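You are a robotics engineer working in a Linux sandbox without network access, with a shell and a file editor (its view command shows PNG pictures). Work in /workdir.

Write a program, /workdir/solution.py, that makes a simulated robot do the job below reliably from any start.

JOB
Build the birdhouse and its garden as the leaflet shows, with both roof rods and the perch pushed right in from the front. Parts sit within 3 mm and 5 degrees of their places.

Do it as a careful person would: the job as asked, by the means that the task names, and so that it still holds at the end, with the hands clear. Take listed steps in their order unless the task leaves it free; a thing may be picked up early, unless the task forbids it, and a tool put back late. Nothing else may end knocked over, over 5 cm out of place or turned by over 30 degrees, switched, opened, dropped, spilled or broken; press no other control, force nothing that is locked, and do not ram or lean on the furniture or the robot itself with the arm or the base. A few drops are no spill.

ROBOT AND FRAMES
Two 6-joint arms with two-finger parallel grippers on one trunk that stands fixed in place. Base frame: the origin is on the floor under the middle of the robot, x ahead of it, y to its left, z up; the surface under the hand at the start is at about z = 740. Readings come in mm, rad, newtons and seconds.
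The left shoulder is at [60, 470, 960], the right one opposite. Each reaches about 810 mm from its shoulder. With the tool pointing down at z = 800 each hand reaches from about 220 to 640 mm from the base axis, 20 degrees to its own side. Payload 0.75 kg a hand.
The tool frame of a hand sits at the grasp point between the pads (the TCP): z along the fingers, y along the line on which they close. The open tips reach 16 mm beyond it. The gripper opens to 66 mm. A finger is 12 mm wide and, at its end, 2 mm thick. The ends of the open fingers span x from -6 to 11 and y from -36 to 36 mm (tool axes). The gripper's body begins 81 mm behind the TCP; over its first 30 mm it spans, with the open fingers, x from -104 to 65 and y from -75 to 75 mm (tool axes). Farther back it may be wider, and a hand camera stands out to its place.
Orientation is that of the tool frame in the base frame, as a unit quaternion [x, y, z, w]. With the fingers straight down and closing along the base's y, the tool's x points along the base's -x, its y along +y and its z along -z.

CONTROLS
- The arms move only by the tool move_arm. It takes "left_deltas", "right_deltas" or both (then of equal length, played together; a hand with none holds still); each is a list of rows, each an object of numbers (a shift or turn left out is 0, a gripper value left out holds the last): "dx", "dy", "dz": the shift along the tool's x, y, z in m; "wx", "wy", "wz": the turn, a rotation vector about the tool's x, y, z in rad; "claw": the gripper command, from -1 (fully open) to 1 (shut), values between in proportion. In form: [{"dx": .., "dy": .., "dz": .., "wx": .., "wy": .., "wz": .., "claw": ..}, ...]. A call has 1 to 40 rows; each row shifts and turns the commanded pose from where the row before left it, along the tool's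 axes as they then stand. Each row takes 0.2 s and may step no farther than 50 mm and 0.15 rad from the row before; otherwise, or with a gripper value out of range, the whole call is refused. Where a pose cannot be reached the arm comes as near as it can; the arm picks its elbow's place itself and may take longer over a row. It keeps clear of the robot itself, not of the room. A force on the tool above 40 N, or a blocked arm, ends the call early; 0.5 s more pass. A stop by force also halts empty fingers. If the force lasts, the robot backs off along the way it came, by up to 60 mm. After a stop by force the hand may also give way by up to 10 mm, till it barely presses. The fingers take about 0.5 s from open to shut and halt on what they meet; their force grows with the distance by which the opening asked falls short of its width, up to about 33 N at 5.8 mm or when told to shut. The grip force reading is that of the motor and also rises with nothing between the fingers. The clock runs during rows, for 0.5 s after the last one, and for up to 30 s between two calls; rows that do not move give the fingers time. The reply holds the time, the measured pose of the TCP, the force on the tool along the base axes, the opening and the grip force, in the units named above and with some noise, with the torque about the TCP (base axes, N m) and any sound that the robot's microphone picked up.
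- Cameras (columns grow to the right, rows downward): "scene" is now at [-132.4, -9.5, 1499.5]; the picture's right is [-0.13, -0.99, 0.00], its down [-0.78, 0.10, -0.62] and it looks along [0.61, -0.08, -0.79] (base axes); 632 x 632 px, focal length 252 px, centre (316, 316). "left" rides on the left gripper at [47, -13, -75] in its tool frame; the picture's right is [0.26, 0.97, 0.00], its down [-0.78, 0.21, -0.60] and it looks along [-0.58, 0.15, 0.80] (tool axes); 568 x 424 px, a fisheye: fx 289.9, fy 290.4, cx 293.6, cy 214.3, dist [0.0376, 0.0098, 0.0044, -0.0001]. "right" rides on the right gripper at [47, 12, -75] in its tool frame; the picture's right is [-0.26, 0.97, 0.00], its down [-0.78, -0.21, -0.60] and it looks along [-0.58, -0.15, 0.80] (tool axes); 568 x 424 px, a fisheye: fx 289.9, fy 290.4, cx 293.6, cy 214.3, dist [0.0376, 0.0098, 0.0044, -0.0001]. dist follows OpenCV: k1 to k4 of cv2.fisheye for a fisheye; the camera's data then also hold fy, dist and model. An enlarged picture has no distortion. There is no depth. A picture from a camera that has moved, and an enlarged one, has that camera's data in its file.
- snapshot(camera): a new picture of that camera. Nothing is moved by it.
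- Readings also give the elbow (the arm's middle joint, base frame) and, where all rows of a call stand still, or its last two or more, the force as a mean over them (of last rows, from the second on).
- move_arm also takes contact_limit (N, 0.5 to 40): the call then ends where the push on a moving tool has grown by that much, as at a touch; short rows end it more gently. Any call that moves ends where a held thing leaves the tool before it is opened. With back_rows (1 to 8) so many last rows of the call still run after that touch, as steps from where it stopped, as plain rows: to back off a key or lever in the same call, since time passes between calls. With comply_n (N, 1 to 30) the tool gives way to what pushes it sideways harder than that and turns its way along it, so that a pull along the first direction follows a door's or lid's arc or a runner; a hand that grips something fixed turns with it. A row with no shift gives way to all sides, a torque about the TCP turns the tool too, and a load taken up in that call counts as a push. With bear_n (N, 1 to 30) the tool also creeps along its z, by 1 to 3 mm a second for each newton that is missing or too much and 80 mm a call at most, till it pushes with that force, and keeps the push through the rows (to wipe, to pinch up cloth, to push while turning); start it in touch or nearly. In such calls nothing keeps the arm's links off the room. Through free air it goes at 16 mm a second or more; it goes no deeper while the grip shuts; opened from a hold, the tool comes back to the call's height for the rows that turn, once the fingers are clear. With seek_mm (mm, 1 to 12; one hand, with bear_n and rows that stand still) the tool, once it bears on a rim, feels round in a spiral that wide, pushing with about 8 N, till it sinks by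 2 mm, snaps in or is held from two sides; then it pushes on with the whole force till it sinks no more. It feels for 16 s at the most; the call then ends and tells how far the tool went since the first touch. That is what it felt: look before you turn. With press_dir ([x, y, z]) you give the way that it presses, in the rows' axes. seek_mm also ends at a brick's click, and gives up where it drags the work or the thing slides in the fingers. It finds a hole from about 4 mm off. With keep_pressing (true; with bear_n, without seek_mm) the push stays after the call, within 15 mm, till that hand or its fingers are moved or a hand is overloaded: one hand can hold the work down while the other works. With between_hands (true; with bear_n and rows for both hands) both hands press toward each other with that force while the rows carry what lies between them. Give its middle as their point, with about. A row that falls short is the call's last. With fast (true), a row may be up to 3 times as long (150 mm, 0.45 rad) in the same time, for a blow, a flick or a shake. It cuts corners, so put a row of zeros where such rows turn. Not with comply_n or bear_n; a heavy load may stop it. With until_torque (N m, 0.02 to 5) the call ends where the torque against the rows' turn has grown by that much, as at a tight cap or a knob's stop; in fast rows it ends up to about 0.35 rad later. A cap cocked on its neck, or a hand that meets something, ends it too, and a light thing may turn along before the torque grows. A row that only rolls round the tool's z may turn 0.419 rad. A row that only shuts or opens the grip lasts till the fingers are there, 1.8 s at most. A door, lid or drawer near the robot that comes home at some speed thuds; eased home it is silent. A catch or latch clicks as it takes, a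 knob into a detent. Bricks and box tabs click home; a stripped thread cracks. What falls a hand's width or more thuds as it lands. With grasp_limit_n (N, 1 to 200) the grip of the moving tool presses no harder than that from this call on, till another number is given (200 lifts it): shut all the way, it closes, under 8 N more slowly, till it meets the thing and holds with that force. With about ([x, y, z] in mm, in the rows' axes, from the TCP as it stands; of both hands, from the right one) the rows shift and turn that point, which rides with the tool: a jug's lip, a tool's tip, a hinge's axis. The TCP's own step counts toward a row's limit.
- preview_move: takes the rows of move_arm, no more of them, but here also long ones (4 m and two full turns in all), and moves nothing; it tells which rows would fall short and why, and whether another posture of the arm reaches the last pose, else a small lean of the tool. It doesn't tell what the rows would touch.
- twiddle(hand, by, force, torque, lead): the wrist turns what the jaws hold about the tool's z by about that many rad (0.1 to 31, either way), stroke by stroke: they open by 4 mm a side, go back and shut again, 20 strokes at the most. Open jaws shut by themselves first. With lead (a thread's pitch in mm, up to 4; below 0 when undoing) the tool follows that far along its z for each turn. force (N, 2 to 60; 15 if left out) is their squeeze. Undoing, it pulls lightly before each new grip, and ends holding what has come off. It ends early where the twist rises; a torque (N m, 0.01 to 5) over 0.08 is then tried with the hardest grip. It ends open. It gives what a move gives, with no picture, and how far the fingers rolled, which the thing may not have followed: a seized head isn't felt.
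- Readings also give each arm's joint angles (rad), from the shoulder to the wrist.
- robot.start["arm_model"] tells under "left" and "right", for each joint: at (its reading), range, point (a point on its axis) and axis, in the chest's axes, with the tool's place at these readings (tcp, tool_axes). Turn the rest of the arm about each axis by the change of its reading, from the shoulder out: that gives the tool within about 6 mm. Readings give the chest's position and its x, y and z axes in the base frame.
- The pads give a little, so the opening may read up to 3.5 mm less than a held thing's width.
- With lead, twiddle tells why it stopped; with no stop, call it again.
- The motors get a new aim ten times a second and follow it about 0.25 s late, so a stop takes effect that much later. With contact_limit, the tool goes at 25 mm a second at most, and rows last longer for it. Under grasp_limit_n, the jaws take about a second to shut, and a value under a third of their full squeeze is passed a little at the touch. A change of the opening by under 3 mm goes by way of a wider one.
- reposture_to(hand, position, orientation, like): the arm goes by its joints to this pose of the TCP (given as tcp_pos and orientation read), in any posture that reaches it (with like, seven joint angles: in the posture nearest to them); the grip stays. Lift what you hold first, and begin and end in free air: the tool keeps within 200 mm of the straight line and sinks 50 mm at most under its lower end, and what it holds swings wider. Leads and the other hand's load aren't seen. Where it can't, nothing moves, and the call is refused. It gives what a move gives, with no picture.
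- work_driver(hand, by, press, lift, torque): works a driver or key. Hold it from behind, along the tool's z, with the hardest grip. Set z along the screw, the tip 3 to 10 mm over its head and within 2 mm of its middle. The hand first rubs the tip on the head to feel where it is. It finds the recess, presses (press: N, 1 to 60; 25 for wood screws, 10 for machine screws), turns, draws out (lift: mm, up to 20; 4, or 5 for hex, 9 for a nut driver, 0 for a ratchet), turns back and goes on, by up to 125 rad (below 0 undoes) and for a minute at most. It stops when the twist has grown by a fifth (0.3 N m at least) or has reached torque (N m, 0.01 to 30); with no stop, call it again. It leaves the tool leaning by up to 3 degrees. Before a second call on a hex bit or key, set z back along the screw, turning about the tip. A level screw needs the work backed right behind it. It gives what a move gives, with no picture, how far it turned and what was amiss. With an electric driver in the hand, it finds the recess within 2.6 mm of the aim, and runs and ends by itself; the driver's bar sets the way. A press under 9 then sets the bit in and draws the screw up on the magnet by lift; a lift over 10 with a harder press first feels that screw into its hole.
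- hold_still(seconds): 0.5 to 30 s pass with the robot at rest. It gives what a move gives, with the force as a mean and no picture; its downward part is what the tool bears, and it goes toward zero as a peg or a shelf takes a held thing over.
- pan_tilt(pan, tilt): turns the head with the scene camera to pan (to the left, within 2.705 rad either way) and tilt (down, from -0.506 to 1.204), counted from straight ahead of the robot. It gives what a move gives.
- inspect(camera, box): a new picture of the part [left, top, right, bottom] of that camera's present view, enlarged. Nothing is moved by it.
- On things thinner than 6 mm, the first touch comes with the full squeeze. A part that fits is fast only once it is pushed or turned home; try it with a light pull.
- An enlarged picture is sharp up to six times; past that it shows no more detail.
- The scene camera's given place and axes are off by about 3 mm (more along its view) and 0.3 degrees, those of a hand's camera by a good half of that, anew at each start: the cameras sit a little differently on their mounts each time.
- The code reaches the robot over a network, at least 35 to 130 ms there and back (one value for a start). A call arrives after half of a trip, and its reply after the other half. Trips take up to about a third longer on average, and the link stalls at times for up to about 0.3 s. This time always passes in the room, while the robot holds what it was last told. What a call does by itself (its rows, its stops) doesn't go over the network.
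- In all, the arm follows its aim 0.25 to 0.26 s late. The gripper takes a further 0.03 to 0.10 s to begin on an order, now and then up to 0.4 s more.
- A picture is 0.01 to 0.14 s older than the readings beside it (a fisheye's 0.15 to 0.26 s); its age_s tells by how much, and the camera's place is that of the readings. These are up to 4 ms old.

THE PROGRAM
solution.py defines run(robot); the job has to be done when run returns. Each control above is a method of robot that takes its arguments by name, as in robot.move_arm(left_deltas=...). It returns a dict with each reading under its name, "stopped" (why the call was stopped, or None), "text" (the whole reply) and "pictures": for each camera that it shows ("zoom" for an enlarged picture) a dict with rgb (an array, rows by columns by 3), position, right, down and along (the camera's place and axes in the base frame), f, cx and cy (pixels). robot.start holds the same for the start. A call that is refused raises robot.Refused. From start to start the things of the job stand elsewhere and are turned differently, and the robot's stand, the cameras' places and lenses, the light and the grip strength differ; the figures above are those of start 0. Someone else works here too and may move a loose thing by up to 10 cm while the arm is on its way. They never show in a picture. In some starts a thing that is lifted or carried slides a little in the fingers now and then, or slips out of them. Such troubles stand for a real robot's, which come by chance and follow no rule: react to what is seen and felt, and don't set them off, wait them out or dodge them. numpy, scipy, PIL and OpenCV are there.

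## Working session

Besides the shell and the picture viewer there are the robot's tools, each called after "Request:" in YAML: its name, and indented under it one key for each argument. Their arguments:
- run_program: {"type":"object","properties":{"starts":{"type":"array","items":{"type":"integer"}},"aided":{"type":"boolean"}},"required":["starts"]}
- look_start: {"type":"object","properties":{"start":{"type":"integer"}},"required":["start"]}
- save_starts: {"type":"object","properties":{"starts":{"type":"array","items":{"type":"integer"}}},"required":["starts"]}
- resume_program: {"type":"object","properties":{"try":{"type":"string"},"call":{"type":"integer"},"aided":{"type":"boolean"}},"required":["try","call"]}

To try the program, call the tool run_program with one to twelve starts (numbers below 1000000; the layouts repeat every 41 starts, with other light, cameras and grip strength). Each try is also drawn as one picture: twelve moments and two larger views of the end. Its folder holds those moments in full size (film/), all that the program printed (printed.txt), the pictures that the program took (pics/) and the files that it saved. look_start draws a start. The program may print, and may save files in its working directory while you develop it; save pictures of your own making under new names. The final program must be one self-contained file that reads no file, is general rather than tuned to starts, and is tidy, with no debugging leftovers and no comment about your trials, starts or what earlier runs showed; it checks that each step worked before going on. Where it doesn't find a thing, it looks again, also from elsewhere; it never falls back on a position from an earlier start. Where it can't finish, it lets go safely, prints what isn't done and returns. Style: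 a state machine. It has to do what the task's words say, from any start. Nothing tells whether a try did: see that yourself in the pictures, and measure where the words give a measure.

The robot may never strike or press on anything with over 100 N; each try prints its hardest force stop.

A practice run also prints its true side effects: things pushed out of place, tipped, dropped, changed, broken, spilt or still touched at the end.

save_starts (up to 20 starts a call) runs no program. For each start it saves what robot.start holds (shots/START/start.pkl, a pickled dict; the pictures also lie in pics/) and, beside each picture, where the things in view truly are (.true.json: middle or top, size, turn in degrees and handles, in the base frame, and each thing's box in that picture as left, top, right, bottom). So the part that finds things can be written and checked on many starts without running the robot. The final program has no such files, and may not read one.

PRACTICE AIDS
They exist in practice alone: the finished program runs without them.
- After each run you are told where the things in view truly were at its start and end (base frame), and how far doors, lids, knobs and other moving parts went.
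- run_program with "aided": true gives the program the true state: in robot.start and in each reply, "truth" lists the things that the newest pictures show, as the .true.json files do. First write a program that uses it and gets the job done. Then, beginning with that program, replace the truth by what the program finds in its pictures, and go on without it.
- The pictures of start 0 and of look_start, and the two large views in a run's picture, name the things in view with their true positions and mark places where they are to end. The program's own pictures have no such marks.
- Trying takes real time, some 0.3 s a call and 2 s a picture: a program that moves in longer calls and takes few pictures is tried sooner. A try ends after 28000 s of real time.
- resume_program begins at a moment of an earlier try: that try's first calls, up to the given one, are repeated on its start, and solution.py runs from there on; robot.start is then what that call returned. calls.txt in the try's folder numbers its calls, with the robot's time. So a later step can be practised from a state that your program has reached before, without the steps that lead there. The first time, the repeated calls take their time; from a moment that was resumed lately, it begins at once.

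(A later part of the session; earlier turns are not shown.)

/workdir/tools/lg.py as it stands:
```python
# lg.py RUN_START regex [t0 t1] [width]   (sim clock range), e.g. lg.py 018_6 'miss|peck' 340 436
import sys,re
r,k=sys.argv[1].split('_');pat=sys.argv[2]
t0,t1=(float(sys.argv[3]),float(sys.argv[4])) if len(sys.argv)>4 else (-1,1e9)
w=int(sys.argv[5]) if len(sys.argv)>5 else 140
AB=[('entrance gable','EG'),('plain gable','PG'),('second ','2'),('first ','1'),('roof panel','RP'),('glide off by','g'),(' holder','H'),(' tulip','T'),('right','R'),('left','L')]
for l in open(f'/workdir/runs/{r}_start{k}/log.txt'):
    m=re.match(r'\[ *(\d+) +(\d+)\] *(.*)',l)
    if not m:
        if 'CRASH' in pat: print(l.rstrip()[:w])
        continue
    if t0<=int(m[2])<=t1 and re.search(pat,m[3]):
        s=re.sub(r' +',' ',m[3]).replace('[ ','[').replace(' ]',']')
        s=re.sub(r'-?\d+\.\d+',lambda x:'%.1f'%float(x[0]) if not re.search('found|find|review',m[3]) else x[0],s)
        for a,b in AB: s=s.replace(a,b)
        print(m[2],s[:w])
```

Request:
run_program:
  starts: [82,84,85,86,87,89,92,93,95,97,98,99]

```text
start 82: the program ran to its end; ended at 919 s after 693 calls; force stops 0; side effects: none; picture: runs/024_start82/film.png
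truly, at the start (base frame, mm): birdhouse floor middle [500.0, -69.0, 749.0], turned -83.0 degrees; plain gable middle [515.0, 322.0, 818.0], turned 0.0 degrees; entrance gable middle [515.0, 264.0, 818.0], turned 0.0 degrees; side wall middle [514.0, 214.0, 796.0], turned 0.0 degrees; roof panel middle [518.0, -299.0, 787.0], turned 159.0 degrees; side wall middle [514.0, 160.0, 796.0], turned 0.0 degrees; roof panel middle [502.0, -351.0, 787.0], turned 159.0 degrees; ridge board middle [533.0, -247.0, 771.0], turned -17.0 degrees; picket fence middle [352.0, 193.0, 770.0], turned -4.0 degrees; wooden tulip middle [566.0, 69.0, 767.0], turned -84.0 degrees; picket fence middle [348.0, 143.0, 770.0], turned -4.0 degrees; wooden tulip middle [286.0, -4.0, 767.0], turned 74.0 degrees; roof rod middle [316.0, -275.0, 765.0], turned -2.0 degrees; roof rod middle [271.0, -273.0, 765.0], turned -2.0 degrees; perch middle [361.0, -278.0, 765.0], turned -2.0 degrees; rod rest middle [316.0, -279.0, 754.0], turned -2.0 degrees
truly, at the end (base frame, mm): birdhouse floor middle [337.0, 15.0, 749.0], turned -82.0 degrees; plain gable middle [413.0, 25.0, 821.0], turned -82.0 degrees; entrance gable middle [317.0, 12.0, 821.0], turned -82.0 degrees; side wall middle [360.0, 70.0, 799.0], turned -172.0 degrees; roof panel middle [371.0, -19.0, 868.0], turned -82.0 degrees; side wall middle [374.0, -33.0, 799.0], turned 8.0 degrees; roof panel middle [362.0, 57.0, 868.0], turned 98.0 degrees; ridge board middle [367.0, 19.0, 892.0], turned 8.0 degrees; picket fence middle [239.0, 50.0, 773.0], turned 98.0 degrees; wooden tulip middle [271.0, 66.0, 777.0], turned -55.0 degrees; picket fence middle [251.0, -45.0, 773.0], turned 98.0 degrees; wooden tulip middle [287.0, -53.0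, 777.0], turned -69.0 degrees; roof rod middle [350.0, 59.0, 873.0], turned -82.0 degrees; roof rod middle [361.0, -25.0, 873.0], turned -82.0 degrees; perch middle [299.0, 10.0, 801.0], turned 97.0 degrees
done 14 setbacks 1 ['The birdhouse and its garden are built.']

start 84: the program ran to its end; ended at 864 s after 669 calls; force stops 0; side effects: none; picture: runs/024_start84/film.png
truly, at the start (base frame, mm): birdhouse floor middle [537.0, 28.0, 749.0], turned -73.0 degrees; plain gable middle [618.0, 426.0, 818.0], turned -7.0 degrees; entrance gable middle [611.0, 369.0, 818.0], turned -7.0 degrees; side wall middle [605.0, 319.0, 796.0], turned -7.0 degrees; roof panel middle [631.0, -246.0, 787.0], turned -177.0 degrees; side wall middle [599.0, 265.0, 796.0], turned -7.0 degrees; roof panel middle [638.0, -299.0, 787.0], turned -177.0 degrees; ridge board middle [623.0, -192.0, 771.0], turned 8.0 degrees; picket fence middle [435.0, 248.0, 770.0], turned 3.0 degrees; wooden tulip middle [665.0, 202.0, 767.0], turned -175.0 degrees; picket fence middle [438.0, 198.0, 770.0], turned 3.0 degrees; wooden tulip middle [361.0, 132.0, 767.0], turned -154.0 degrees; roof rod middle [435.0, -229.0, 765.0], turned -9.0 degrees; roof rod middle [391.0, -222.0, 765.0], turned -9.0 degrees; perch middle [497.0, -200.0, 756.0], turned -124.0 degrees; rod rest middle [434.0, -233.0, 754.0], turned -9.0 degrees
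truly, at the end (base frame, mm): birdhouse floor middle [446.0, -5.0, 749.0], turned -85.0 degrees; plain gable middle [523.0, 2.0, 821.0], turned -85.0 degrees; entrance gable middle [427.0, -6.0, 821.0], turned -85.0 degrees; roof panel middle [480.0, -40.0, 868.0], turned -85.0 degrees; side wall middle [481.0, -54.0, 799.0], turned 5.0 degrees; roof panel middle [473.0, 36.0, 868.0], turned 95.0 degrees; ridge board middle [476.0, -2.0, 892.0], turned 5.0 degrees; picket fence middle [359.0, -61.0, 773.0], turned -85.0 degrees; wooden tulip middle [383.0, 50.0, 777.0], turned -178.0 degrees; picket fence middle [349.0, 34.0, 773.0], turned -84.0 degrees; wooden tulip middle [394.0, -70.0, 777.0], turned 141.0 degrees; roof rod middle [462.0, 39.0, 873.0], turned -85.0 degrees; roof rod middle [469.0, -45.0, 873.0], turned -85.0 degrees; perch middle [408.0, -8.0, 801.0], turned -82.0 degrees
done 14 setbacks 1 ['The birdhouse and its garden are built.']

start 85: the program ran to its end; ended at 1157 s after 759 calls; force stops 0; side effects: none; picture: runs/024_start85/film.png
truly, at the start (base frame, mm): birdhouse floor middle [552.0, -62.0, 749.0], turned -90.0 degrees; plain gable middle [595.0, 262.0, 818.0], turned 6.0 degrees; entrance gable middle [601.0, 206.0, 818.0], turned 6.0 degrees; side wall middle [607.0, 155.0, 796.0], turned 6.0 degrees; roof panel middle [618.0, -292.0, 787.0], turned 170.0 degrees; side wall middle [613.0, 101.0, 796.0], turned 6.0 degrees; roof panel middle [614.0, -346.0, 787.0], turned 170.0 degrees; ridge board middle [622.0, -239.0, 771.0], turned -5.0 degrees; picket fence middle [429.0, 171.0, 770.0], turned -5.0 degrees; wooden tulip middle [405.0, -95.0, 767.0], turned 114.0 degrees; picket fence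 middle [425.0, 122.0, 770.0], turned -5.0 degrees; wooden tulip middle [449.0, 56.0, 767.0], turned 107.0 degrees; roof rod middle [426.0, -311.0, 765.0], turned -1.0 degrees; roof rod middle [381.0, -310.0, 765.0], turned -1.0 degrees; perch middle [471.0, -312.0, 765.0], turned -1.0 degrees; rod rest middle [425.0, -315.0, 754.0], turned -1.0 degrees
truly, at the end (base frame, mm): birdhouse floor middle [466.0, -4.0, 749.0], turned -104.0 degrees; plain gable middle [541.0, -22.0, 821.0], turned -104.0 degrees; entrance gable middle [446.0, 1.0, 821.0], turned -104.0 degrees; side wall middle [508.0, 39.0, 799.0], turned -14.0 degrees; roof panel middle [486.0, -48.0, 868.0], turned -104.0 degrees; side wall middle [482.0, -61.0, 799.0], turned -14.0 degrees; roof panel middle [504.0, 26.0, 868.0], turned 76.0 degrees; ridge board middle [495.0, -11.0, 892.0], turned -14.0 degrees; picket fence middle [364.0, -28.0, 773.0], turned 76.0 degrees; wooden tulip middle [425.0, 69.0, 777.0], turned -17.0 degrees; picket fence middle [388.0, 66.0, 773.0], turned -104.0 degrees; wooden tulip middle [395.0, -48.0, 777.0], turned -22.0 degrees; roof rod middle [494.0, 33.0, 873.0], turned -104.0 degrees; roof rod middle [472.0, -49.0, 873.0], turned 76.0 degrees; perch middle [428.0, 5.0, 801.0], turned -104.0 degrees; rod rest middle [426.0, -314.0, 754.0], turned -1.0 degrees
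done 14 setbacks 1 ['The birdhouse and its garden are built.']

start 86: the program ran to its end; ended at 781 s after 598 calls; force stops 0; side effects: none; picture: runs/024_start86/film.png
truly, at the start (base frame, mm): birdhouse floor middle [543.0, 51.0, 749.0], turned -77.0 degrees; plain gable middle [581.0, 372.0, 818.0], turned -7.0 degrees; entrance gable middle [574.0, 316.0, 818.0], turned -7.0 degrees; side wall middle [568.0, 265.0, 796.0], turned -7.0 degrees; roof panel middle [551.0, -160.0, 787.0], turned 176.0 degrees; side wall middle [561.0, 212.0, 796.0], turned -7.0 degrees; roof panel middle [551.0, -214.0, 787.0], turned 176.0 degrees; ridge board middle [550.0, -106.0, 771.0], turned 1.0 degrees; picket fence middle [381.0, 259.0, 770.0], turned -16.0 degrees; picket fence middle [367.0, 211.0, 770.0], turned -16.0 degrees; wooden tulip middle [392.0, 415.0, 767.0], turned 51.0 degrees; roof rod middle [377.0, -164.0, 765.0], turned -5.0 degrees; roof rod middle [332.0, -160.0, 765.0], turned -5.0 degrees; perch middle [421.0, -169.0, 765.0], turned -5.0 degrees; garden holder middle [388.0, 283.0, 747.0], turned -106.0 degrees; rod rest middle [376.0, -168.0, 754.0], turned -5.0 degrees
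truly, at the end (base frame, mm): birdhouse floor middle [401.0, 80.0, 749.0], turned -88.0 degrees; plain gable middle [478.0, 83.0, 821.0], turned -88.0 degrees; entrance gable middle [382.0, 79.0, 821.0], turned -88.0 degrees; side wall middle [430.0, 133.0, 799.0], turned 2.0 degrees; roof panel middle [430.0, 120.0, 868.0], turned 92.0 degrees; side wall middle [434.0, 29.0, 799.0], turned 2.0 degrees; roof panel middle [433.0, 43.0, 868.0], turned -88.0 degrees; ridge board middle [431.0, 81.0, 892.0], turned 2.0 degrees; picket fence middle [311.0, 28.0, 773.0], turned 92.0 degrees; wooden tulip middle [341.0, 137.0, 777.0], turned -125.0 degrees; picket fence middle [307.0, 124.0, 773.0], turned 92.0 degrees; wooden tulip middle [346.0, 18.0, 777.0], turned -148.0 degrees; roof rod middle [421.0, 39.0, 873.0], turned -88.0 degrees; roof rod middle [419.0, 123.0, 873.0], turned -88.0 degrees; perch middle [363.0, 78.0, 801.0], turned -83.0 degrees
done 14 setbacks 2 ['The birdhouse and its garden are built.']

start 87: the program ran to its end; ended at 870 s after 666 calls; force stops 0; side effects: none; picture: runs/024_start87/film.png
truly, at the start (base frame, mm): birdhouse floor middle [547.0, -16.0, 749.0], turned -110.0 degrees; plain gable middle [587.0, 316.0, 818.0], turned -3.0 degrees; entrance gable middle [584.0, 259.0, 818.0], turned -3.0 degrees; side wall middle [581.0, 208.0, 796.0], turned -3.0 degrees; roof panel middle [567.0, -242.0, 787.0], turned 177.0 degrees; side wall middle [579.0, 154.0, 796.0], turned -3.0 degrees; roof panel middle [569.0, -296.0, 787.0], turned 177.0 degrees; ridge board middle [564.0, -188.0, 771.0], turned 2.0 degrees; picket fence middle [401.0, 226.0, 770.0], turned -18.0 degrees; wooden tulip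 middle [302.0, -14.0, 767.0], turned 174.0 degrees; picket fence middle [386.0, 179.0, 770.0], turned -18.0 degrees; wooden tulip middle [343.0, 78.0, 767.0], turned 140.0 degrees; roof rod middle [369.0, -275.0, 765.0], turned -2.0 degrees; roof rod middle [324.0, -273.0, 765.0], turned -2.0 degrees; perch middle [421.0, -236.0, 756.0], turned -98.0 degrees; rod rest middle [368.0, -279.0, 754.0], turned -2.0 degrees
truly, at the end (base frame, mm): birdhouse floor middle [393.0, 41.0, 749.0], turned -82.0 degrees; plain gable middle [470.0, 52.0, 821.0], turned -82.0 degrees; entrance gable middle [373.0, 38.0, 821.0], turned -82.0 degrees; side wall middle [416.0, 97.0, 799.0], turned 8.0 degrees; roof panel middle [428.0, 8.0, 868.0], turned -82.0 degrees; side wall middle [430.0, -6.0, 799.0], turned 8.0 degrees; roof panel middle [417.0, 83.0, 868.0], turned 98.0 degrees; ridge board middle [423.0, 45.0, 892.0], turned 8.0 degrees; picket fence middle [294.0, 75.0, 773.0], turned 98.0 degrees; wooden tulip middle [327.0, 92.0, 777.0], turned 97.0 degrees; picket fence middle [308.0, -19.0, 773.0], turned 98.0 degrees; wooden tulip middle [344.0, -27.0, 777.0], turned 72.0 degrees; roof rod middle [416.0, 2.0, 873.0], turned -82.0 degrees; roof rod middle [406.0, 86.0, 873.0], turned -82.0 degrees; perch middle [355.0, 36.0, 801.0], turned -82.0 degrees
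done 14 setbacks 2 ['The birdhouse and its garden are built.']

start 89: the program ran to its end; ended at 921 s after 701 calls; force stops 0; side effects: none; picture: runs/024_start89/film.png
truly, at the start (base frame, mm): birdhouse floor middle [456.0, 54.0, 749.0], turned 83.0 degrees; plain gable middle [622.0, 394.0, 818.0], turned -8.0 degrees; entrance gable middle [614.0, 337.0, 818.0], turned -8.0 degrees; side wall middle [608.0, 287.0, 796.0], turned -8.0 degrees; roof panel middle [632.0, -204.0, 787.0], turned 176.0 degrees; side wall middle [601.0, 233.0, 796.0], turned -8.0 degrees; roof panel middle [632.0, -258.0, 787.0], turned 176.0 degrees; ridge board middle [631.0, -150.0, 771.0], turned 1.0 degrees; picket fence middle [469.0, 255.0, 770.0], turned 0.0 degrees; wooden tulip middle [379.0, 260.0, 767.0], turned -42.0 degrees; picket fence middle [469.0, 205.0, 770.0], turned 0.0 degrees; wooden tulip middle [409.0, 441.0, 767.0], turned -14.0 degrees; roof rod middle [429.0, -181.0, 765.0], turned -6.0 degrees; roof rod middle [384.0, -177.0, 765.0], turned -6.0 degrees; perch middle [514.0, -142.0, 746.0], turned -7.0 degrees
truly, at the end (base frame, mm): birdhouse floor middle [446.0, 11.0, 749.0], turned -96.0 degrees; plain gable middle [523.0, 3.0, 821.0], turned -96.0 degrees; entrance gable middle [426.0, 13.0, 821.0], turned -96.0 degrees; side wall middle [481.0, 59.0, 799.0], turned -6.0 degrees; roof panel middle [479.0, 46.0, 868.0], turned 84.0 degrees; side wall middle [470.0, -44.0, 799.0], turned -6.0 degrees; roof panel middle [472.0, -30.0, 868.0], turned -96.0 degrees; ridge board middle [476.0, 8.0, 892.0], turned -6.0 degrees; picket fence middle [348.0, -27.0, 773.0], turned -96.0 degrees; wooden tulip middle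 [395.0, 77.0, 777.0], turned -80.0 degrees; picket fence middle [359.0, 69.0, 773.0], turned -96.0 degrees; wooden tulip middle [382.0, -42.0, 777.0], turned -58.0 degrees; roof rod middle [460.0, -33.0, 873.0], turned -96.0 degrees; roof rod middle [468.0, 51.0, 873.0], turned -96.0 degrees; perch middle [407.0, 15.0, 801.0], turned -96.0 degrees
done 14 setbacks 2 ['The birdhouse and its garden are built.']

start 92: the program ran to its end; ended at 936 s after 691 calls; force stops 0; side effects: none; picture: runs/024_start92/film.png
truly, at the start (base frame, mm): birdhouse floor middle [556.0, 99.0, 749.0], turned -179.0 degrees; plain gable middle [564.0, 454.0, 818.0], turned 9.0 degrees; entrance gable middle [573.0, 397.0, 818.0], turned 9.0 degrees; side wall middle [581.0, 347.0, 796.0], turned 9.0 degrees; roof panel middle [570.0, -181.0, 787.0], turned 167.0 degrees; side wall middle [590.0, 294.0, 796.0], turned 9.0 degrees; roof panel middle [563.0, -235.0, 787.0], turned 167.0 degrees; ridge board middle [578.0, -128.0, 771.0], turned -8.0 degrees; picket fence middle [430.0, 317.0, 770.0], turned 5.0 degrees; wooden tulip middle [386.0, 0.0, 767.0], turned -49.0 degrees; picket fence middle [435.0, 267.0, 770.0], turned 5.0 degrees; wooden tulip middle [327.0, 338.0, 767.0], turned -175.0 degrees; roof rod middle [386.0, -134.0, 765.0], turned -15.0 degrees; roof rod middle [342.0, -122.0, 765.0], turned -15.0 degrees; perch middle [429.0, -146.0, 765.0], turned -15.0 degrees; rod rest middle [384.0, -138.0, 754.0], turned -15.0 degrees
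truly, at the end (base frame, mm): birdhouse floor middle [400.0, 105.0, 749.0], turned -87.0 degrees; plain gable middle [477.0, 109.0, 821.0], turned -87.0 degrees; entrance gable middle [380.0, 104.0, 821.0], turned -87.0 degrees; side wall middle [428.0, 158.0, 799.0], turned 3.0 degrees; roof panel middle [428.0, 145.0, 868.0], turned 93.0 degrees; side wall middle [433.0, 55.0, 799.0], turned 3.0 degrees; roof panel middle [431.0, 68.0, 868.0], turned -87.0 degrees; ridge board middle [430.0, 106.0, 892.0], turned 3.0 degrees; picket fence middle [309.0, 53.0, 773.0], turned -88.0 degrees; wooden tulip middle [339.0, 162.0, 777.0], turned -90.0 degrees; picket fence middle [305.0, 148.0, 773.0], turned -87.0 degrees; wooden tulip middle [345.0, 42.0, 777.0], turned 7.0 degrees; roof rod middle [420.0, 64.0, 873.0], turned -87.0 degrees; roof rod middle [417.0, 148.0, 873.0], turned -87.0 degrees; perch middle [362.0, 103.0, 801.0], turned -86.0 degrees; garden holder middle [429.0, 340.0, 747.0], turned -85.0 degrees
done 14 setbacks 1 ['The birdhouse and its garden are built.']

start 93: the program ran to its end; ended at 1026 s after 706 calls; force stops 0; side effects: none; picture: runs/024_start93/film.png
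truly, at the start (base frame, mm): birdhouse floor middle [541.0, -31.0, 749.0], turned -87.0 degrees; plain gable middle [595.0, 350.0, 818.0], turned 0.0 degrees; entrance gable middle [596.0, 293.0, 818.0], turned 0.0 degrees; side wall middle [596.0, 242.0, 796.0], turned 0.0 degrees; roof panel middle [573.0, -261.0, 787.0], turned -175.0 degrees; side wall middle [596.0, 188.0, 796.0], turned 0.0 degrees; roof panel middle [582.0, -314.0, 787.0], turned -175.0 degrees; ridge board middle [563.0, -208.0, 771.0], turned 10.0 degrees; picket fence middle [333.0, 119.0, 770.0], turned 0.0 degrees; wooden tulip middle [324.0, -35.0, 767.0], turned 47.0 degrees; picket fence middle [333.0, 69.0, 770.0], turned 0.0 degrees; wooden tulip middle [479.0, 355.0, 767.0], turned -31.0 degrees; roof rod middle [361.0, -269.0, 765.0], turned 0.0 degrees; roof rod middle [316.0, -268.0, 765.0], turned 0.0 degrees; perch middle [485.0, -309.0, 746.0], turned -10.0 degrees; rod rest middle [360.0, -273.0, 754.0], turned 0.0 degrees
truly, at the end (base frame, mm): birdhouse floor middle [402.0, -68.0, 749.0], turned -85.0 degrees; plain gable middle [479.0, -62.0, 821.0], turned -85.0 degrees; entrance gable middle [383.0, -70.0, 821.0], turned -85.0 degrees; side wall middle [428.0, -14.0, 799.0], turned 5.0 degrees; roof panel middle [435.0, -104.0, 868.0], turned -85.0 degrees; side wall middle [437.0, -118.0, 799.0], turned -175.0 degrees; roof panel middle [429.0, -28.0, 868.0], turned 95.0 degrees; ridge board middle [432.0, -66.0, 892.0], turned 5.0 degrees; picket fence middle [314.0, -123.0, 773.0], turned -85.0 degrees; wooden tulip middle [340.0, -13.0, 777.0], turned -74.0 degrees; picket fence middle [306.0, -28.0, 773.0], turned -86.0 degrees; wooden tulip middle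 [350.0, -133.0, 777.0], turned 63.0 degrees; roof rod middle [422.0, -109.0, 873.0], turned -85.0 degrees; roof rod middle [417.0, -25.0, 873.0], turned -85.0 degrees; perch middle [364.0, -72.0, 801.0], turned -85.0 degrees
done 14 setbacks 2 ['The birdhouse and its garden are built.']

start 95: the program ran to its end; ended at 904 s after 671 calls; force stops 0; side effects: none; picture: runs/024_start95/film.png
truly, at the start (base frame, mm): birdhouse floor middle [455.0, 61.0, 749.0], turned -99.0 degrees; plain gable middle [532.0, 394.0, 818.0], turned -1.0 degrees; entrance gable middle [531.0, 337.0, 818.0], turned -1.0 degrees; side wall middle [531.0, 286.0, 796.0], turned -1.0 degrees; roof panel middle [524.0, -182.0, 787.0], turned -176.0 degrees; side wall middle [530.0, 232.0, 796.0], turned -1.0 degrees; roof panel middle [532.0, -235.0, 787.0], turned -176.0 degrees; ridge board middle [515.0, -128.0, 771.0], turned 9.0 degrees; picket fence middle [373.0, 264.0, 770.0], turned 4.0 degrees; wooden tulip middle [296.0, 222.0, 767.0], turned -3.0 degrees; picket fence middle [377.0, 214.0, 770.0], turned 4.0 degrees; wooden tulip middle [271.0, 309.0, 767.0], turned 52.0 degrees; roof rod middle [319.0, -162.0, 765.0], turned -1.0 degrees; roof rod middle [274.0, -162.0, 765.0], turned -1.0 degrees; perch middle [393.0, -204.0, 746.0], turned -178.0 degrees; rod rest middle [319.0, -166.0, 754.0], turned -1.0 degrees
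truly, at the end (base frame, mm): birdhouse floor middle [358.0, 60.0, 749.0], turned -67.0 degrees; plain gable middle [429.0, 90.0, 821.0], turned -67.0 degrees; entrance gable middle [340.0, 52.0, 821.0], turned -67.0 degrees; side wall middle [406.0, 24.0, 799.0], turned 23.0 degrees; roof panel middle [401.0, 37.0, 868.0], turned -67.0 degrees; side wall middle [365.0, 120.0, 799.0], turned 23.0 degrees; roof panel middle [371.0, 107.0, 868.0], turned 113.0 degrees; ridge board middle [386.0, 72.0, 892.0], turned 23.0 degrees; picket fence middle [291.0, -21.0, 773.0], turned 113.0 degrees; wooden tulip middle [281.0, 92.0, 777.0], turned 156.0 degrees; picket fence middle [254.0, 67.0, 773.0], turned 113.0 degrees; wooden tulip middle [329.0, -18.0, 777.0], turned -170.0 degrees; roof rod middle [359.0, 106.0, 873.0], turned -67.0 degrees; roof rod middle [392.0, 29.0, 873.0], turned -67.0 degrees; perch middle [323.0, 45.0, 801.0], turned 111.0 degrees
done 14 setbacks 3 ['The birdhouse and its garden are built.']

start 97: the program ran to its end; ended at 881 s after 634 calls; force stops 0; side effects: none; picture: runs/024_start97/film.png
truly, at the start (base frame, mm): birdhouse floor middle [463.0, -68.0, 749.0], turned -99.0 degrees; plain gable middle [534.0, 271.0, 818.0], turned 2.0 degrees; entrance gable middle [536.0, 214.0, 818.0], turned 2.0 degrees; side wall middle [538.0, 163.0, 796.0], turned 2.0 degrees; roof panel middle [535.0, -283.0, 787.0], turned 178.0 degrees; side wall middle [540.0, 109.0, 796.0], turned 2.0 degrees; roof panel middle [537.0, -337.0, 787.0], turned 178.0 degrees; ridge board middle [532.0, -229.0, 771.0], turned 3.0 degrees; picket fence middle [337.0, 164.0, 770.0], turned -2.0 degrees; wooden tulip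 middle [364.0, 338.0, 767.0], turned -111.0 degrees; picket fence middle [335.0, 114.0, 770.0], turned -2.0 degrees; wooden tulip middle [447.0, 333.0, 767.0], turned 90.0 degrees; roof rod middle [325.0, -267.0, 765.0], turned 7.0 degrees; roof rod middle [281.0, -272.0, 765.0], turned 7.0 degrees; perch middle [425.0, -295.0, 746.0], turned -174.0 degrees; garden holder middle [338.0, 189.0, 747.0], turned -92.0 degrees
truly, at the end (base frame, mm): birdhouse floor middle [367.0, -28.0, 749.0], turned -101.0 degrees; plain gable middle [442.0, -42.0, 821.0], turned -101.0 degrees; entrance gable middle [347.0, -23.0, 821.0], turned -101.0 degrees; side wall middle [407.0, 17.0, 799.0], turned -11.0 degrees; roof panel middle [404.0, 4.0, 868.0], turned 79.0 degrees; side wall middle [386.0, -84.0, 799.0], turned 169.0 degrees; roof panel middle [389.0, -71.0, 868.0], turned -101.0 degrees; ridge board middle [396.0, -33.0, 892.0], turned -11.0 degrees; picket fence middle [266.0, -57.0, 773.0], turned 79.0 degrees; wooden tulip middle [321.0, 43.0, 777.0], turned 112.0 degrees; picket fence middle [285.0, 38.0, 773.0], turned -101.0 degrees; wooden tulip middle [298.0, -75.0, 777.0], turned -143.0 degrees; roof rod middle [376.0, -72.0, 873.0], turned -101.0 degrees; roof rod middle [394.0, 10.0, 873.0], turned -101.0 degrees; perch middle [329.0, -20.0, 801.0], turned -101.0 degrees
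done 14 setbacks 2 ['The birdhouse and its garden are built.']

start 98: the program ran to its end; ended at 1249 s after 1628 calls; force stops 0; side effects: none; picture: runs/024_start98/film.png
truly, at the start (base frame, mm): birdhouse floor middle [434.0, 88.0, 749.0], turned -90.0 degrees; plain gable middle [509.0, 426.0, 818.0], turned -2.0 degrees; entrance gable middle [507.0, 369.0, 818.0], turned -2.0 degrees; side wall middle [505.0, 318.0, 796.0], turned -2.0 degrees; roof panel middle [520.0, -129.0, 787.0], turned 174.0 degrees; side wall middle [503.0, 264.0, 796.0], turned -2.0 degrees; roof panel middle [520.0, -183.0, 787.0], turned 174.0 degrees; ridge board middle [521.0, -75.0, 771.0], turned -1.0 degrees; picket fence middle [370.0, 286.0, 770.0], turned 1.0 degrees; wooden tulip middle [603.0, 164.0, 767.0], turned -27.0 degrees; picket fence middle [371.0, 236.0, 770.0], turned 1.0 degrees; wooden tulip middle [305.0, 418.0, 767.0], turned 10.0 degrees; roof rod middle [340.0, -139.0, 765.0], turned 8.0 degrees; roof rod middle [295.0, -145.0, 765.0], turned 8.0 degrees; perch middle [384.0, -134.0, 765.0], turned 8.0 degrees; garden holder middle [369.0, 311.0, 747.0], turned -89.0 degrees
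truly, at the end (base frame, mm): birdhouse floor middle [367.0, 104.0, 749.0], turned -79.0 degrees; plain gable middle [442.0, 118.0, 821.0], turned -79.0 degrees; entrance gable middle [347.0, 100.0, 821.0], turned -80.0 degrees; side wall middle [387.0, 161.0, 799.0], turned 11.0 degrees; roof panel middle [389.0, 147.0, 868.0], turned 100.0 degrees; side wall middle [406.0, 58.0, 799.0], turned 11.0 degrees; roof panel middle [403.0, 72.0, 868.0], turned -80.0 degrees; ridge board middle [396.0, 109.0, 892.0], turned 10.0 degrees; picket fence middle [267.0, 134.0, 773.0], turned 101.0 degrees; wooden tulip middle [299.0, 152.0, 777.0], turned 9.0 degrees; picket fence middle [371.0, 236.0, 770.0], turned 1.0 degrees; wooden tulip middle [321.0, 34.0, 777.0], turned -60.0 degrees; roof rod middle [377.0, 149.0, 873.0], turned -80.0 degrees; roof rod middle [393.0, 66.0, 873.0], turned -80.0 degrees; perch middle [329.0, 97.0, 801.0], turned -80.0 degrees; garden holder middle [369.0, 311.0, 747.0], turned -89.0 degrees
done 13 setbacks 11 ['Not done: right fence.']

start 99: the program ran to its end; ended at 860 s after 630 calls; force stops 0; side effects: none; picture: runs/024_start99/film.png
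truly, at the start (base frame, mm): birdhouse floor middle [537.0, 74.0, 749.0], turned -104.0 degrees; plain gable middle [552.0, 416.0, 818.0], turned 0.0 degrees; entrance gable middle [552.0, 359.0, 818.0], turned 0.0 degrees; side wall middle [552.0, 308.0, 796.0], turned 0.0 degrees; roof panel middle [571.0, -153.0, 787.0], turned 174.0 degrees; side wall middle [552.0, 254.0, 796.0], turned 0.0 degrees; roof panel middle [570.0, -207.0, 787.0], turned 174.0 degrees; ridge board middle [572.0, -99.0, 771.0], turned -1.0 degrees; picket fence middle [358.0, 296.0, 770.0], turned -17.0 degrees; wooden tulip middle [335.0, 93.0, 767.0], turned -155.0 degrees; picket fence middle [343.0, 248.0, 770.0], turned -17.0 degrees; wooden tulip middle [447.0, 467.0, 767.0], turned 174.0 degrees; roof rod middle [391.0, -169.0, 765.0], turned 9.0 degrees; roof rod middle [347.0, -176.0, 765.0], turned 9.0 degrees; perch middle [476.0, -150.0, 746.0], turned -175.0 degrees; rod rest middle [391.0, -173.0, 754.0], turned 9.0 degrees
truly, at the end (base frame, mm): birdhouse floor middle [399.0, 77.0, 749.0], turned -73.0 degrees; plain gable middle [473.0, 99.0, 821.0], turned -73.0 degrees; entrance gable middle [380.0, 71.0, 821.0], turned -73.0 degrees; side wall middle [413.0, 135.0, 799.0], turned 17.0 degrees; roof panel middle [439.0, 49.0, 868.0], turned -73.0 degrees; side wall middle [443.0, 36.0, 799.0], turned 17.0 degrees; roof panel middle [417.0, 122.0, 868.0], turned 107.0 degrees; ridge board middle [428.0, 85.0, 892.0], turned 17.0 degrees; picket fence middle [296.0, 96.0, 773.0], turned -73.0 degrees; wooden tulip middle [326.0, 117.0, 777.0], turned 10.0 degrees; picket fence middle [324.0, 3.0, 773.0], turned 107.0 degrees; wooden tulip middle [361.0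, 3.0, 777.0], turned 134.0 degrees; roof rod middle [429.0, 42.0, 873.0], turned -73.0 degrees; roof rod middle [405.0, 123.0, 873.0], turned -73.0 degrees; perch middle [362.0, 66.0, 801.0], turned -76.0 degrees; garden holder middle [366.0, 320.0, 747.0], turned -107.0 degrees
done 14 setbacks 1 ['The birdhouse and its garden are built.']
```

```bash
cd /workdir && python3 tools/events.py 024 | cut -c1-220 | head -70; cat runs/024_start98/printed.txt | tail -5
```

```text
024_82 1975s 286:lean 298:slid(entrance gable 0mm 4d) 638:pass(perch) 862:pecks(first fence)
024_84 1937s 250:lean 264:slid(entrance gable 0mm 3d) 558:slid(second rod 11mm 5d) 710:pecks(yellow tulip) 806:pecks(second fence)
024_85 2349s 258:slid(plain gable 11mm 3d) 410:pass(first wall) 758:slid(second rod 8mm 3d) 1101:pecks(second fence)
024_86 1744s 493:surp(perch 9) 506:!pick the fingers are held up short of the perch 
024_87 1939s 249:!place the entrance gable has slid in the fingers  810:pecks(second fence)
024_89 2072s 124:gone(perch) 175:pecks(plain gable) 181:gone(perch) 262:lean 262:gone(perch) 279:slid(plain gable 0mm 4d) 424:pecks(ridge) 470:slid(first roof panel 16mm 4d) 470:!place the first roof panel has slid in th
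024_92 2048s 281:lean 296:slid(plain gable 0mm 3d) 560:pecks(second rod)
024_93 2174s 360:pass(first wall) 488:slid(first roof panel 7mm 4d) 696:pass(perch) 783:!check the perch does not sit right  978:gone(rod rest)
024_95 2039s 71:gone(perch) 211:says:heard: thud 211:says:stopped in row 12 (left hand): the held thing left the  211:!bring the left arm was stopped: stopped in row 12 (left hand): the  259:!place the first wall has sli
024_97 1874s 175:!pick the fingers missed the entrance gable  292:pass(first wall) 699:pecks(pink tulip)
024_98 3370s 745:pecks(second fence) 753:gone(garden holder) 762:!pick the first fence is not seen where it should be  833:!seek the first fence is nowhere to be seen 
024_99 1809s 600:pass(perch)
done 13 setbacks 11 ['Not done: right fence.']
```

View /workdir/runs/024_start98/film.png

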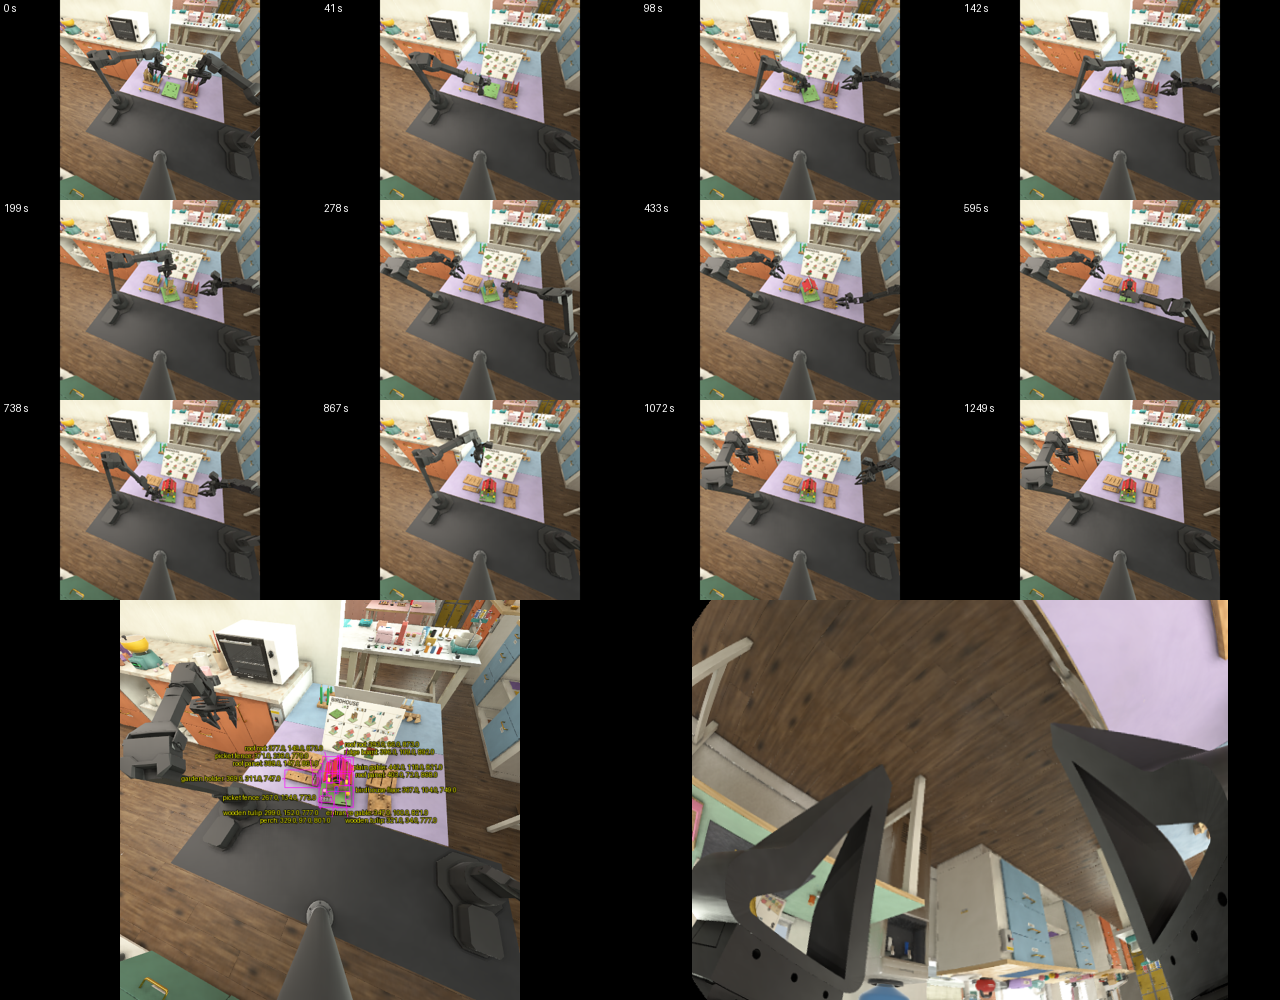

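```bash
cd /workdir && python3 tools/lg.py 024_98 '.' 752 790 200 | head -60; cat tools/events.py
```

```text
753 g [0.8 0.4 0.7] [3.8 -0.7 -1.4] 12.2
753 STATE check call 564
753 fit 112 1.1s 2fence 324/93% floor 432/87% EG 255/89% ridge 9/89% 1RP 95/91% 2RP 101/90% 1rod 57/99% 2rod 51/99% perch 120/96% pinkT 283/97% yellowT 110/96% | moved EG 0.5mm 0.2d (1.5s), 2rod 0.7mm 0.1
753 learn L 24 L over [0.2 0.2 -0.0] [-0.0 -0.1 0.0]
753 learn R 25 L over [0.1 0.2 -0.2] [-0.1 0.0 0.1]
753 miss L fence [0.2 0.2 0.1] [0.2 0.2 0.2 -0.1 0.1 -0.1] pad [51.7 92.9 10.0]
753 DONE L fence
753 STATE choose call 567
753 review doubts gardenH 7.00 0.24 0.46
753 find gardenH [(511, 0.99, [368.0, 310.0, 740.0], 5), (503, 0.95, [372.0, 310.0, 740.0], 2), (488, 1.0, [366.0, 309.0, 740.0], -176)]
753 fit 113 0.0s gardenH 17/85% | moved gardenH 4.3mm 3.8d (1.6s)
753 fit 114 0.0s gardenH 17/86% | moved gardenH 5.1mm 1.8d (1.4s)
753 found gardenH [371.03 307.67 747.51] -178.62 0.74
753 STATE pick call 569
753 plan 1fence -> R fence L cost 1.9 pad [0. 0. 22.] z [-0.0 0.3 -1.0] xz -0.3 flip 1
762 fit 115 0.1s 1fence 191/1% gardenH 125/84% | moved 
762 fit 116 0.1s 1fence 235/1% gardenH 123/84% | moved 1fence 1.4mm 3.3d (0.7s)
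762 fit 117 0.1s 1fence 118/4% gardenH 165/62% | moved gardenH 21.9mm 0.5d (1.6s), L hand 3.7mm 0.3d (0.5s), 1fence 5.0mm 22.4d (1.5s)
762 SETBACK pick the 1fence is not seen where it should be 
762 STATE recover call 573
766 STATE choose call 574
766 STATE pick call 575
766 plan 1fence -> R fence L cost 1.9 pad [-0. 0. 22.] z [0.0 -0.2 -1.0] xz -0.3 flip 1
771 fit 118 0.1s 1fence 228/0% gardenH 209/77% | moved 
771 fit 119 0.1s 1fence 228/0% gardenH 212/76% | moved 1fence 1.4mm 0.3d (0.5s)
771 fit 120 0.1s 1fence 293/12% gardenH 233/61% | moved gardenH 21.9mm 0.4d (1.6s), L hand 2.2mm 0.8d (0.4s), 1fence 7.8mm 3.5d (1.1s)
771 SETBACK pick the 1fence is not seen where it should be 
771 STATE recover call 578
776 STATE choose call 579
776 find 1fence [(5, 0.32, [620.0, -494.0, 743.0], -125), (0, 0.0, [649.0, -495.0, 743.0], -17), (0, 0.0, [653.0, -486.0, 743.0], 88)]
776 fit 121 0.0s 1fence 21/0% | moved 
776 STATE seek call 581
782 find 1fence [(1, 0.28, [693.0, 20.0, 743.0], 102), (0, 0.0, [747.0, 195.0, 743.0], -57), (0, 0.0, [706.0, 204.0, 743.0], 92)]
782 fit 122 0.0s | moved 
787 find 1fence [(498, 0.56, [373.0, 241.0, 761.0], 10), (472, 0.53, [379.0, 209.0, 761.0], 10), (469, 0.52, [378.0, 207.0, 758.0], 3)]
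787 fit 123 0.1s 1fence 318/31% | moved 1fence 5.1mm 22.2d (3.2s)
787 fit 124 0.1s 1fence 342/17% | moved 1fence 3.1mm 10.9d (1.6s)
787 find 1fence [(31, 0.04, [663.0, 56.0, 758.0], -90), (0, 0.0, [735.0, 198.0, 743.0], 56), (0, 0.0, [739.0, 193.0, 743.0], -58)]
787 find 1fence [(757, 0.74, [376.0, 231.0, 752.0], 17), (657, 0.61, [377.0, 236.0, 755.0], -169), (602, 0.55, [366.0, 260.0, 772.0], -156)]
787 fit 125 0.1s 1fence 275/30% | moved 1fence 4.7mm 3.8d (0.7s)
787 fit 126 0.1s 1fence 255/30% | moved 1fence 3.3mm 8.6d (1.3s)
787 fit 127 0.1s 1fence 416/29% | moved 1fence 13.4mm 0.3d (0.9s)
787 fit 128 0.0s 1fence 416/28% | moved 1fence 13.3mm 2.3d (1.0s)
787 fit 129 0.0s 1fence 290/96% | moved 1fence 14.9mm 3.9d (1.2s)
787 fit 130 0.0s 1fence 404/17% | moved 1fence 15.5mm 2.3d (1.5s)
787 fit 131 0.1s 1fence 427/13% | moved 1fence 14.2mm 14.5d (2.3s)
787 find 1fence [(355, 0.28, [656.0, 208.0, 774.0], -30), (344, 0.28, [677.0, 232.0, 848.0], -93), (343, 0.27, [704.0, 96.0, 878.0], -147)]
787 fit 132 0.1s 1fence 339/10% | moved 1fence 12.4mm 5.3d (1.4s)
787 fit 133 0.1s 1fence 337/11% | moved 1fence 2.9mm 3.0d (0.7s)
787 fit 134 0.0s | moved 
787 fit 135 0.1s 1fence 343/7% | moved 1fence 10.1mm 9.4d (1.8s)
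787 fit 136 0.0s | moved 
# events.py RUN : per start, the odd things
import sys,re,glob,numpy as np
def nums(s): return np.array([float(x) for x in re.findall(r'-?\d+\.?\d*',s)])
for d in sorted(sum((glob.glob(f'/workdir/runs/{r}_start*') for r in sys.argv[1:]),[])):
    out=[];pad=None;first=False;last=''
    for l in open(d+'/log.txt'):
        m=re.match(r'\[ *(\d+) +(\d+)\] *(.*)',l)
        if not m: continue
        t,s=m[2],m[3];e=None
        if s.startswith('plan'):
            pad=nums(s.split('pad')[1])[:3];first=True;c=nums(s.split('cost')[1])[0];what=s[5:].split(' ->')[0]
        elif s.startswith('miss') and first:
            first=False;v=nums(s[s.index('['):])
            if v[2]>3 or v[1]>6: e='slid(%s %.0fmm %.0fd)'%(what,v[1],v[2])
        elif s.startswith('surprise') and np.linalg.norm(nums(s))>6: e='surp(%s %.0f)'%(what,np.linalg.norm(nums(s)))
        elif s.startswith('peck') and nums(s)[1]==3: e='pecks(%s)'%what
        elif s.startswith('STATE pass_on'): e='pass(%s)'%what
        elif s.startswith('LEANS') and 'True' in s: e='lean'
        elif s.startswith('SETBACK'): e='!'+s[8:75]
        elif s.startswith('SAYS'): e='says:'+(s[5:60] if 'reach' not in s else 'reach '+s.split(': ')[-1][:30])
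        elif s.startswith(('REPOS','CRASH')): e=s[:9]
        elif s.startswith('review') and nums(s)[1]<0.3: e='gone(%s)'%re.sub(r' [\d.]+','',s[14:])
        elif s.startswith('route short') and nums(s)[0]>4: e='route%.0f'%nums(s)[0]
        if e and e!=last: out.append(t+':'+e);last=e
    print(d.split('/')[-1].replace('_start','_'),m[1]+'s',' '.join(out)[:900])
```

```bash
cd /workdir && python3 tools/events.py 024 | grep -E '_95|_89'; python3 tools/lg.py 024_95 'STATE|plan|SETB|found|SAYS|miss|gripped' 195 290 170 | head -50
```

```text
024_89 2072s 124:gone(perch) 175:pecks(plain gable) 181:gone(perch) 262:lean 262:gone(perch) 279:slid(plain gable 0mm 4d) 424:pecks(ridge) 470:slid(first roof panel 16mm 4d) 470:!place the first roof panel has slid in the fingers  470:gone(perch)
024_95 2039s 71:gone(perch) 211:says:heard: thud 211:says:stopped in row 12 (left hand): the held thing left the  211:!bring the left arm was stopped: stopped in row 12 (left hand): the  259:!place the first wall has slid in the fingers  282:lean 295:slid(plain gable 0mm 4d) 526:slid(second rod 6mm 3d) 550:gone(perch) 622:pass(perch)
204 gripped 2wall 5.2
208 STATE bring call 139
211 SAYS heard: thud
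211 SAYS stopped in row 12 (L hand): the held thing L the tool; the commanded pose is now the measured one
211 SETBACK bring the L arm was stopped: stopped in row 12 (L hand): the held thing L the tool; the commanded pose is now the measured one 
211 STATE recover call 140
219 STATE choose call 144
219 STATE seek call 146
232 found 2wall [400.22 186.97 784.39] 11.43 0.91
232 STATE choose call 155
232 STATE pick call 156
232 plan 1wall -> L wall L cost 0.0 pad [0. 0. 81.] z [-0. 0. -1.] xz 0.0 flip 1
252 gripped 1wall 5.3
255 STATE bring call 166
259 STATE place call 167
259 miss L wall [140.9 3.4 0.3] [-1. -5.8 140.8 0.0 -0.3 -0.2] pad [1.3 -0.2 86.9]
259 SETBACK place the 1wall has slid in the fingers 
259 STATE recover call 170
259 STATE withdraw call 170
261 STATE bring call 172
263 STATE place call 173
263 miss L wall [144.7 0.7 0.2] [-0.4 -9.5 144.7 -0.1 -0.1 -0.1] pad [1.3 -0.2 87.0]
269 miss L wall [11.2 1.1 0.2] [-0.4 -0.9 11.2 0.0 0.1 0.2] pad [1.4 -0.1 86.9]
277 miss L wall [0.0 0.3 0.5] [0.3 -0.2 -0.0 0.5 0.1 -0.1] pad [1.3 -0.1 87.0]
277 STATE release call 190
282 STATE check call 193
282 miss L wall [0.1 0.3 0.1] [0.2 -0.3 0.0 0. 0.1 -0.] pad [-30.3 -55.7 9.9]
282 miss back gable [0.5 0.3 3.3] [0.2 0.7 0.4 -3.3 -0. -0.2] pad [4.0 -78.1 5.0]
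282 STATE choose call 199
282 STATE pick call 200
282 plan PG -> back gable L cost 0.0 pad [0. -0. 115.] z [-0. -0.1 -1.0] xz -0.1 flip 1
```

```bash
cd /workdir && python3 tools/lg.py 024_97 'STATE|plan|SETB|found|SAYS|surpr|gripped|closed|fit' 160 195 170 | head -30; echo; python3 tools/lg.py 024_86 'STATE|plan|SETB|found|SAYS|surpr|gripped|closed|fit|glide' 480 530 170 | head -40;  echo; python3 tools/lg.py 024_93 'STATE|plan|SETB|found|SAYS|miss|peck' 740 810 170 | head -40
```

```text
168 fit 41 0.2s EG 463/94% wallH 213/94% 2wall 282/83% 1wall 264/97% | moved L hand 1.3mm 0.2d (1.1s)
168 surprise [-1.2 0.7 0.5]
174 closed in EG [0.2 0.5 1.0]
175 gripped EG 11.1
175 SETBACK pick the fingers missed the EG 
175 STATE recover call 100
187 STATE choose call 104
187 STATE pick call 105
187 plan EG -> front gable L cost 0.1 pad [0. 0. 115.] z [0.3 0.0 -1.0] xz -0.3 flip 1
193 fit 42 0.2s EG 465/96% wallH 194/95% 2wall 349/78% 1wall 156/99% | moved EG 1.1mm 0.3d (1.1s)
193 surprise [-1.2 0.1 0.2]

480 g [-1.4 0.1 0.3] [0.7 2.3 -0.6] 12.6
480 fit 101 0.7s 1rod 184/90% floor 162/97% PG 84/82% EG 162/83% 2wall 42/98% 1wall 2/38% ridge 142/92% 1RP 297/97% 2rod 6/50% | moved L hand 1.1mm 0.2d (0.9s), 1RP 0.7mm 0.1
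480 STATE release call 373
486 g [0.5 -0.6 -3.6] [-0.9 -2.1 -1.8] 19.8
486 STATE check call 376
486 fit 102 0.8s 1rod 247/91% floor 193/99% PG 90/80% EG 176/87% 2wall 33/98% ridge 175/92% 1RP 430/96% 2rod 19/85% | moved 1RP 0.7mm 0.1d (2.0s), 2rod 0.5mm 0.1d (1.6s)
486 STATE choose call 379
486 STATE pick call 380
486 plan perch -> perch R cost 1.7 pad [3. -32. 3.] z [0.1 -0.1 -1.0] xz 0.0 flip 1
493 fit 103 0.1s perch 57/19% rod rest 209/81% | moved perch 1.9mm 0.4d (0.8s)
493 fit 104 0.1s perch 114/32% rod rest 207/81% | moved perch 5.2mm 13.7d (2.9s)
493 fit 105 0.1s perch 91/79% rod rest 209/82% | moved perch 12.7mm 39.7d (2.7s)
493 fit 106 0.1s perch 96/53% rod rest 217/82% | moved perch 15.9mm 37.3d (2.8s)
493 surprise [5.8 -3.0 -6.7]
499 g [0. -0.4 0.1] [1.8 1.1 -1.6] 22.5
499 fit 107 0.1s perch 110/81% rod rest 217/81% | moved perch 1.0mm 1.5d (0.4s)
499 fit 108 0.1s perch 126/60% rod rest 215/80% | moved 
499 surprise [0.4 -1. -0.6]
501 g [0.7 0.7 0.7] [1.1 0.3 -2.1] 22.5
503 g [1.2 -1.8 5.3] [-7.7 -5.6 9.4] 23.3
504 g [2.0 -1.5 5.1] [-7.4 -6.6 12.5] 23.5
506 g [2.4 -1.1 5.0] [-11.9 -9.5 16.2] 23.4
506 SETBACK pick the fingers are held up short of the perch 
506 STATE recover call 391
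508 g [-2.1 2.3 -7.7] [4. 2.7 -1.2] 22.6
512 STATE choose call 393
512 STATE arrange call 394
512 plan floor -> 1 R cost 1.8 pad [48. -101. 3.] z [-0.2 0.7 -0.7] xz -0.7 flip 1
522 fit 109 0.5s floor 431/81% PG 41/79% EG 214/85% 1wall 15/99% ridge 58/84% 1RP 172/92% 2RP 132/91% 1rod 83/96% 2rod 87/94% | moved 1RP 0.6mm 0.1d (1.7s), 2rod 0.5mm 0.1d (
522 surprise [-0.1 -0.8 -0.6]
525 g [0.6 0.8 0.3] [0.3 -0.2 -1.7] 13.5
526 g [0.9 0.9 1.6] [-1.9 -1.6 -1.] 13.5
528 g [0.3 -1.5 1.3] [-4.8 -7.4 3.1] 13.1
528 closed in floor [-0.3 1.2 -0.9]
529 gripped floor 8.4

747 peck 16 1 [13.4 0.9 0.2]
747 miss perch [13.8 0.8 1.1] [0.8 -13.8 0.0 1.0 0.0 0.3] pad [-1.5 -17.5 4.2]
750 peck None 1 [6.7 3.1 0.6]
750 miss perch [7.3 0.8 4.3] [0.8 -7.3 -0.3 3.9 0.0 1.8] pad [-1.4 -17.1 4.3]
756 peck None 2 [4.2 3.5 0.3]
756 miss perch [5.6 1.0 1.8] [0.3 -5.6 0.4 1.7 -0.3 -0.6] pad [-1.3 -17.1 4.6]
762 peck None 3 [2.8 2.7 0.5]
762 miss perch [5.3 0.7 2.8] [-0.6 -5.3 -0.0 2.6 0.0 -1.1] pad [-1.3 -16.8 4.5]
769 peck None 4 [-0.8 3.3 0.6]
769 miss perch [3.9 0.7 1.1] [-0.8 -3.9 0.5 0.2 -0.1 -1.1] pad [-1.3 -16.7 4.7]
776 peck None 5 [-2.7 3.4 0.5]
776 miss perch [2.5 0.9 0.9] [-1.1 -2.5 0.2 0.0 -0.4 -0.9] pad [-1.2 -16.8 4.9]
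776 STATE release call 511
783 STATE check call 514
783 miss perch [5.7 0.3 4.0] [-0.3 -5.7 -0.9 4.0 -0.5 -0.4] pad [3.9 29.4 -35.3]
783 SETBACK check the perch does not sit R 
783 STATE recover call 517
783 STATE choose call 517
783 STATE pick call 518
783 plan perch -> perch L cost 0.0 pad [-2. -19. 4.] z [0.8 -0.3 -0.6] xz -0.7 flip 1
796 STATE place call 526
796 miss perch [5.4 0.6 2.6] [0.2 -5.4 -0.1 2.5 -1.1 0.8] pad [-2.6 -19.3 4.1]
799 peck None 1 [-0.8 0.4 0.1]
799 miss perch [-0.7 0.1 0.3] [0.1 0.7 0.1 -0.0 -0.3 0.3] pad [-2.6 -19.7 4.4]
799 STATE release call 533
805 STATE check call 536
805 miss perch [-0.3 0.3 2.4] [0.2 0.3 -0.4 2.4 -0.3 0.2] pad [3.7 24.2 -34.7]
805 STATE choose call 539
805 STATE pick call 540
805 plan pinkT -> pinkT L cost 0.1 pad [0. -0. 37.] z [-0.5 0.1 -0.9] xz 0.5 flip 1
```

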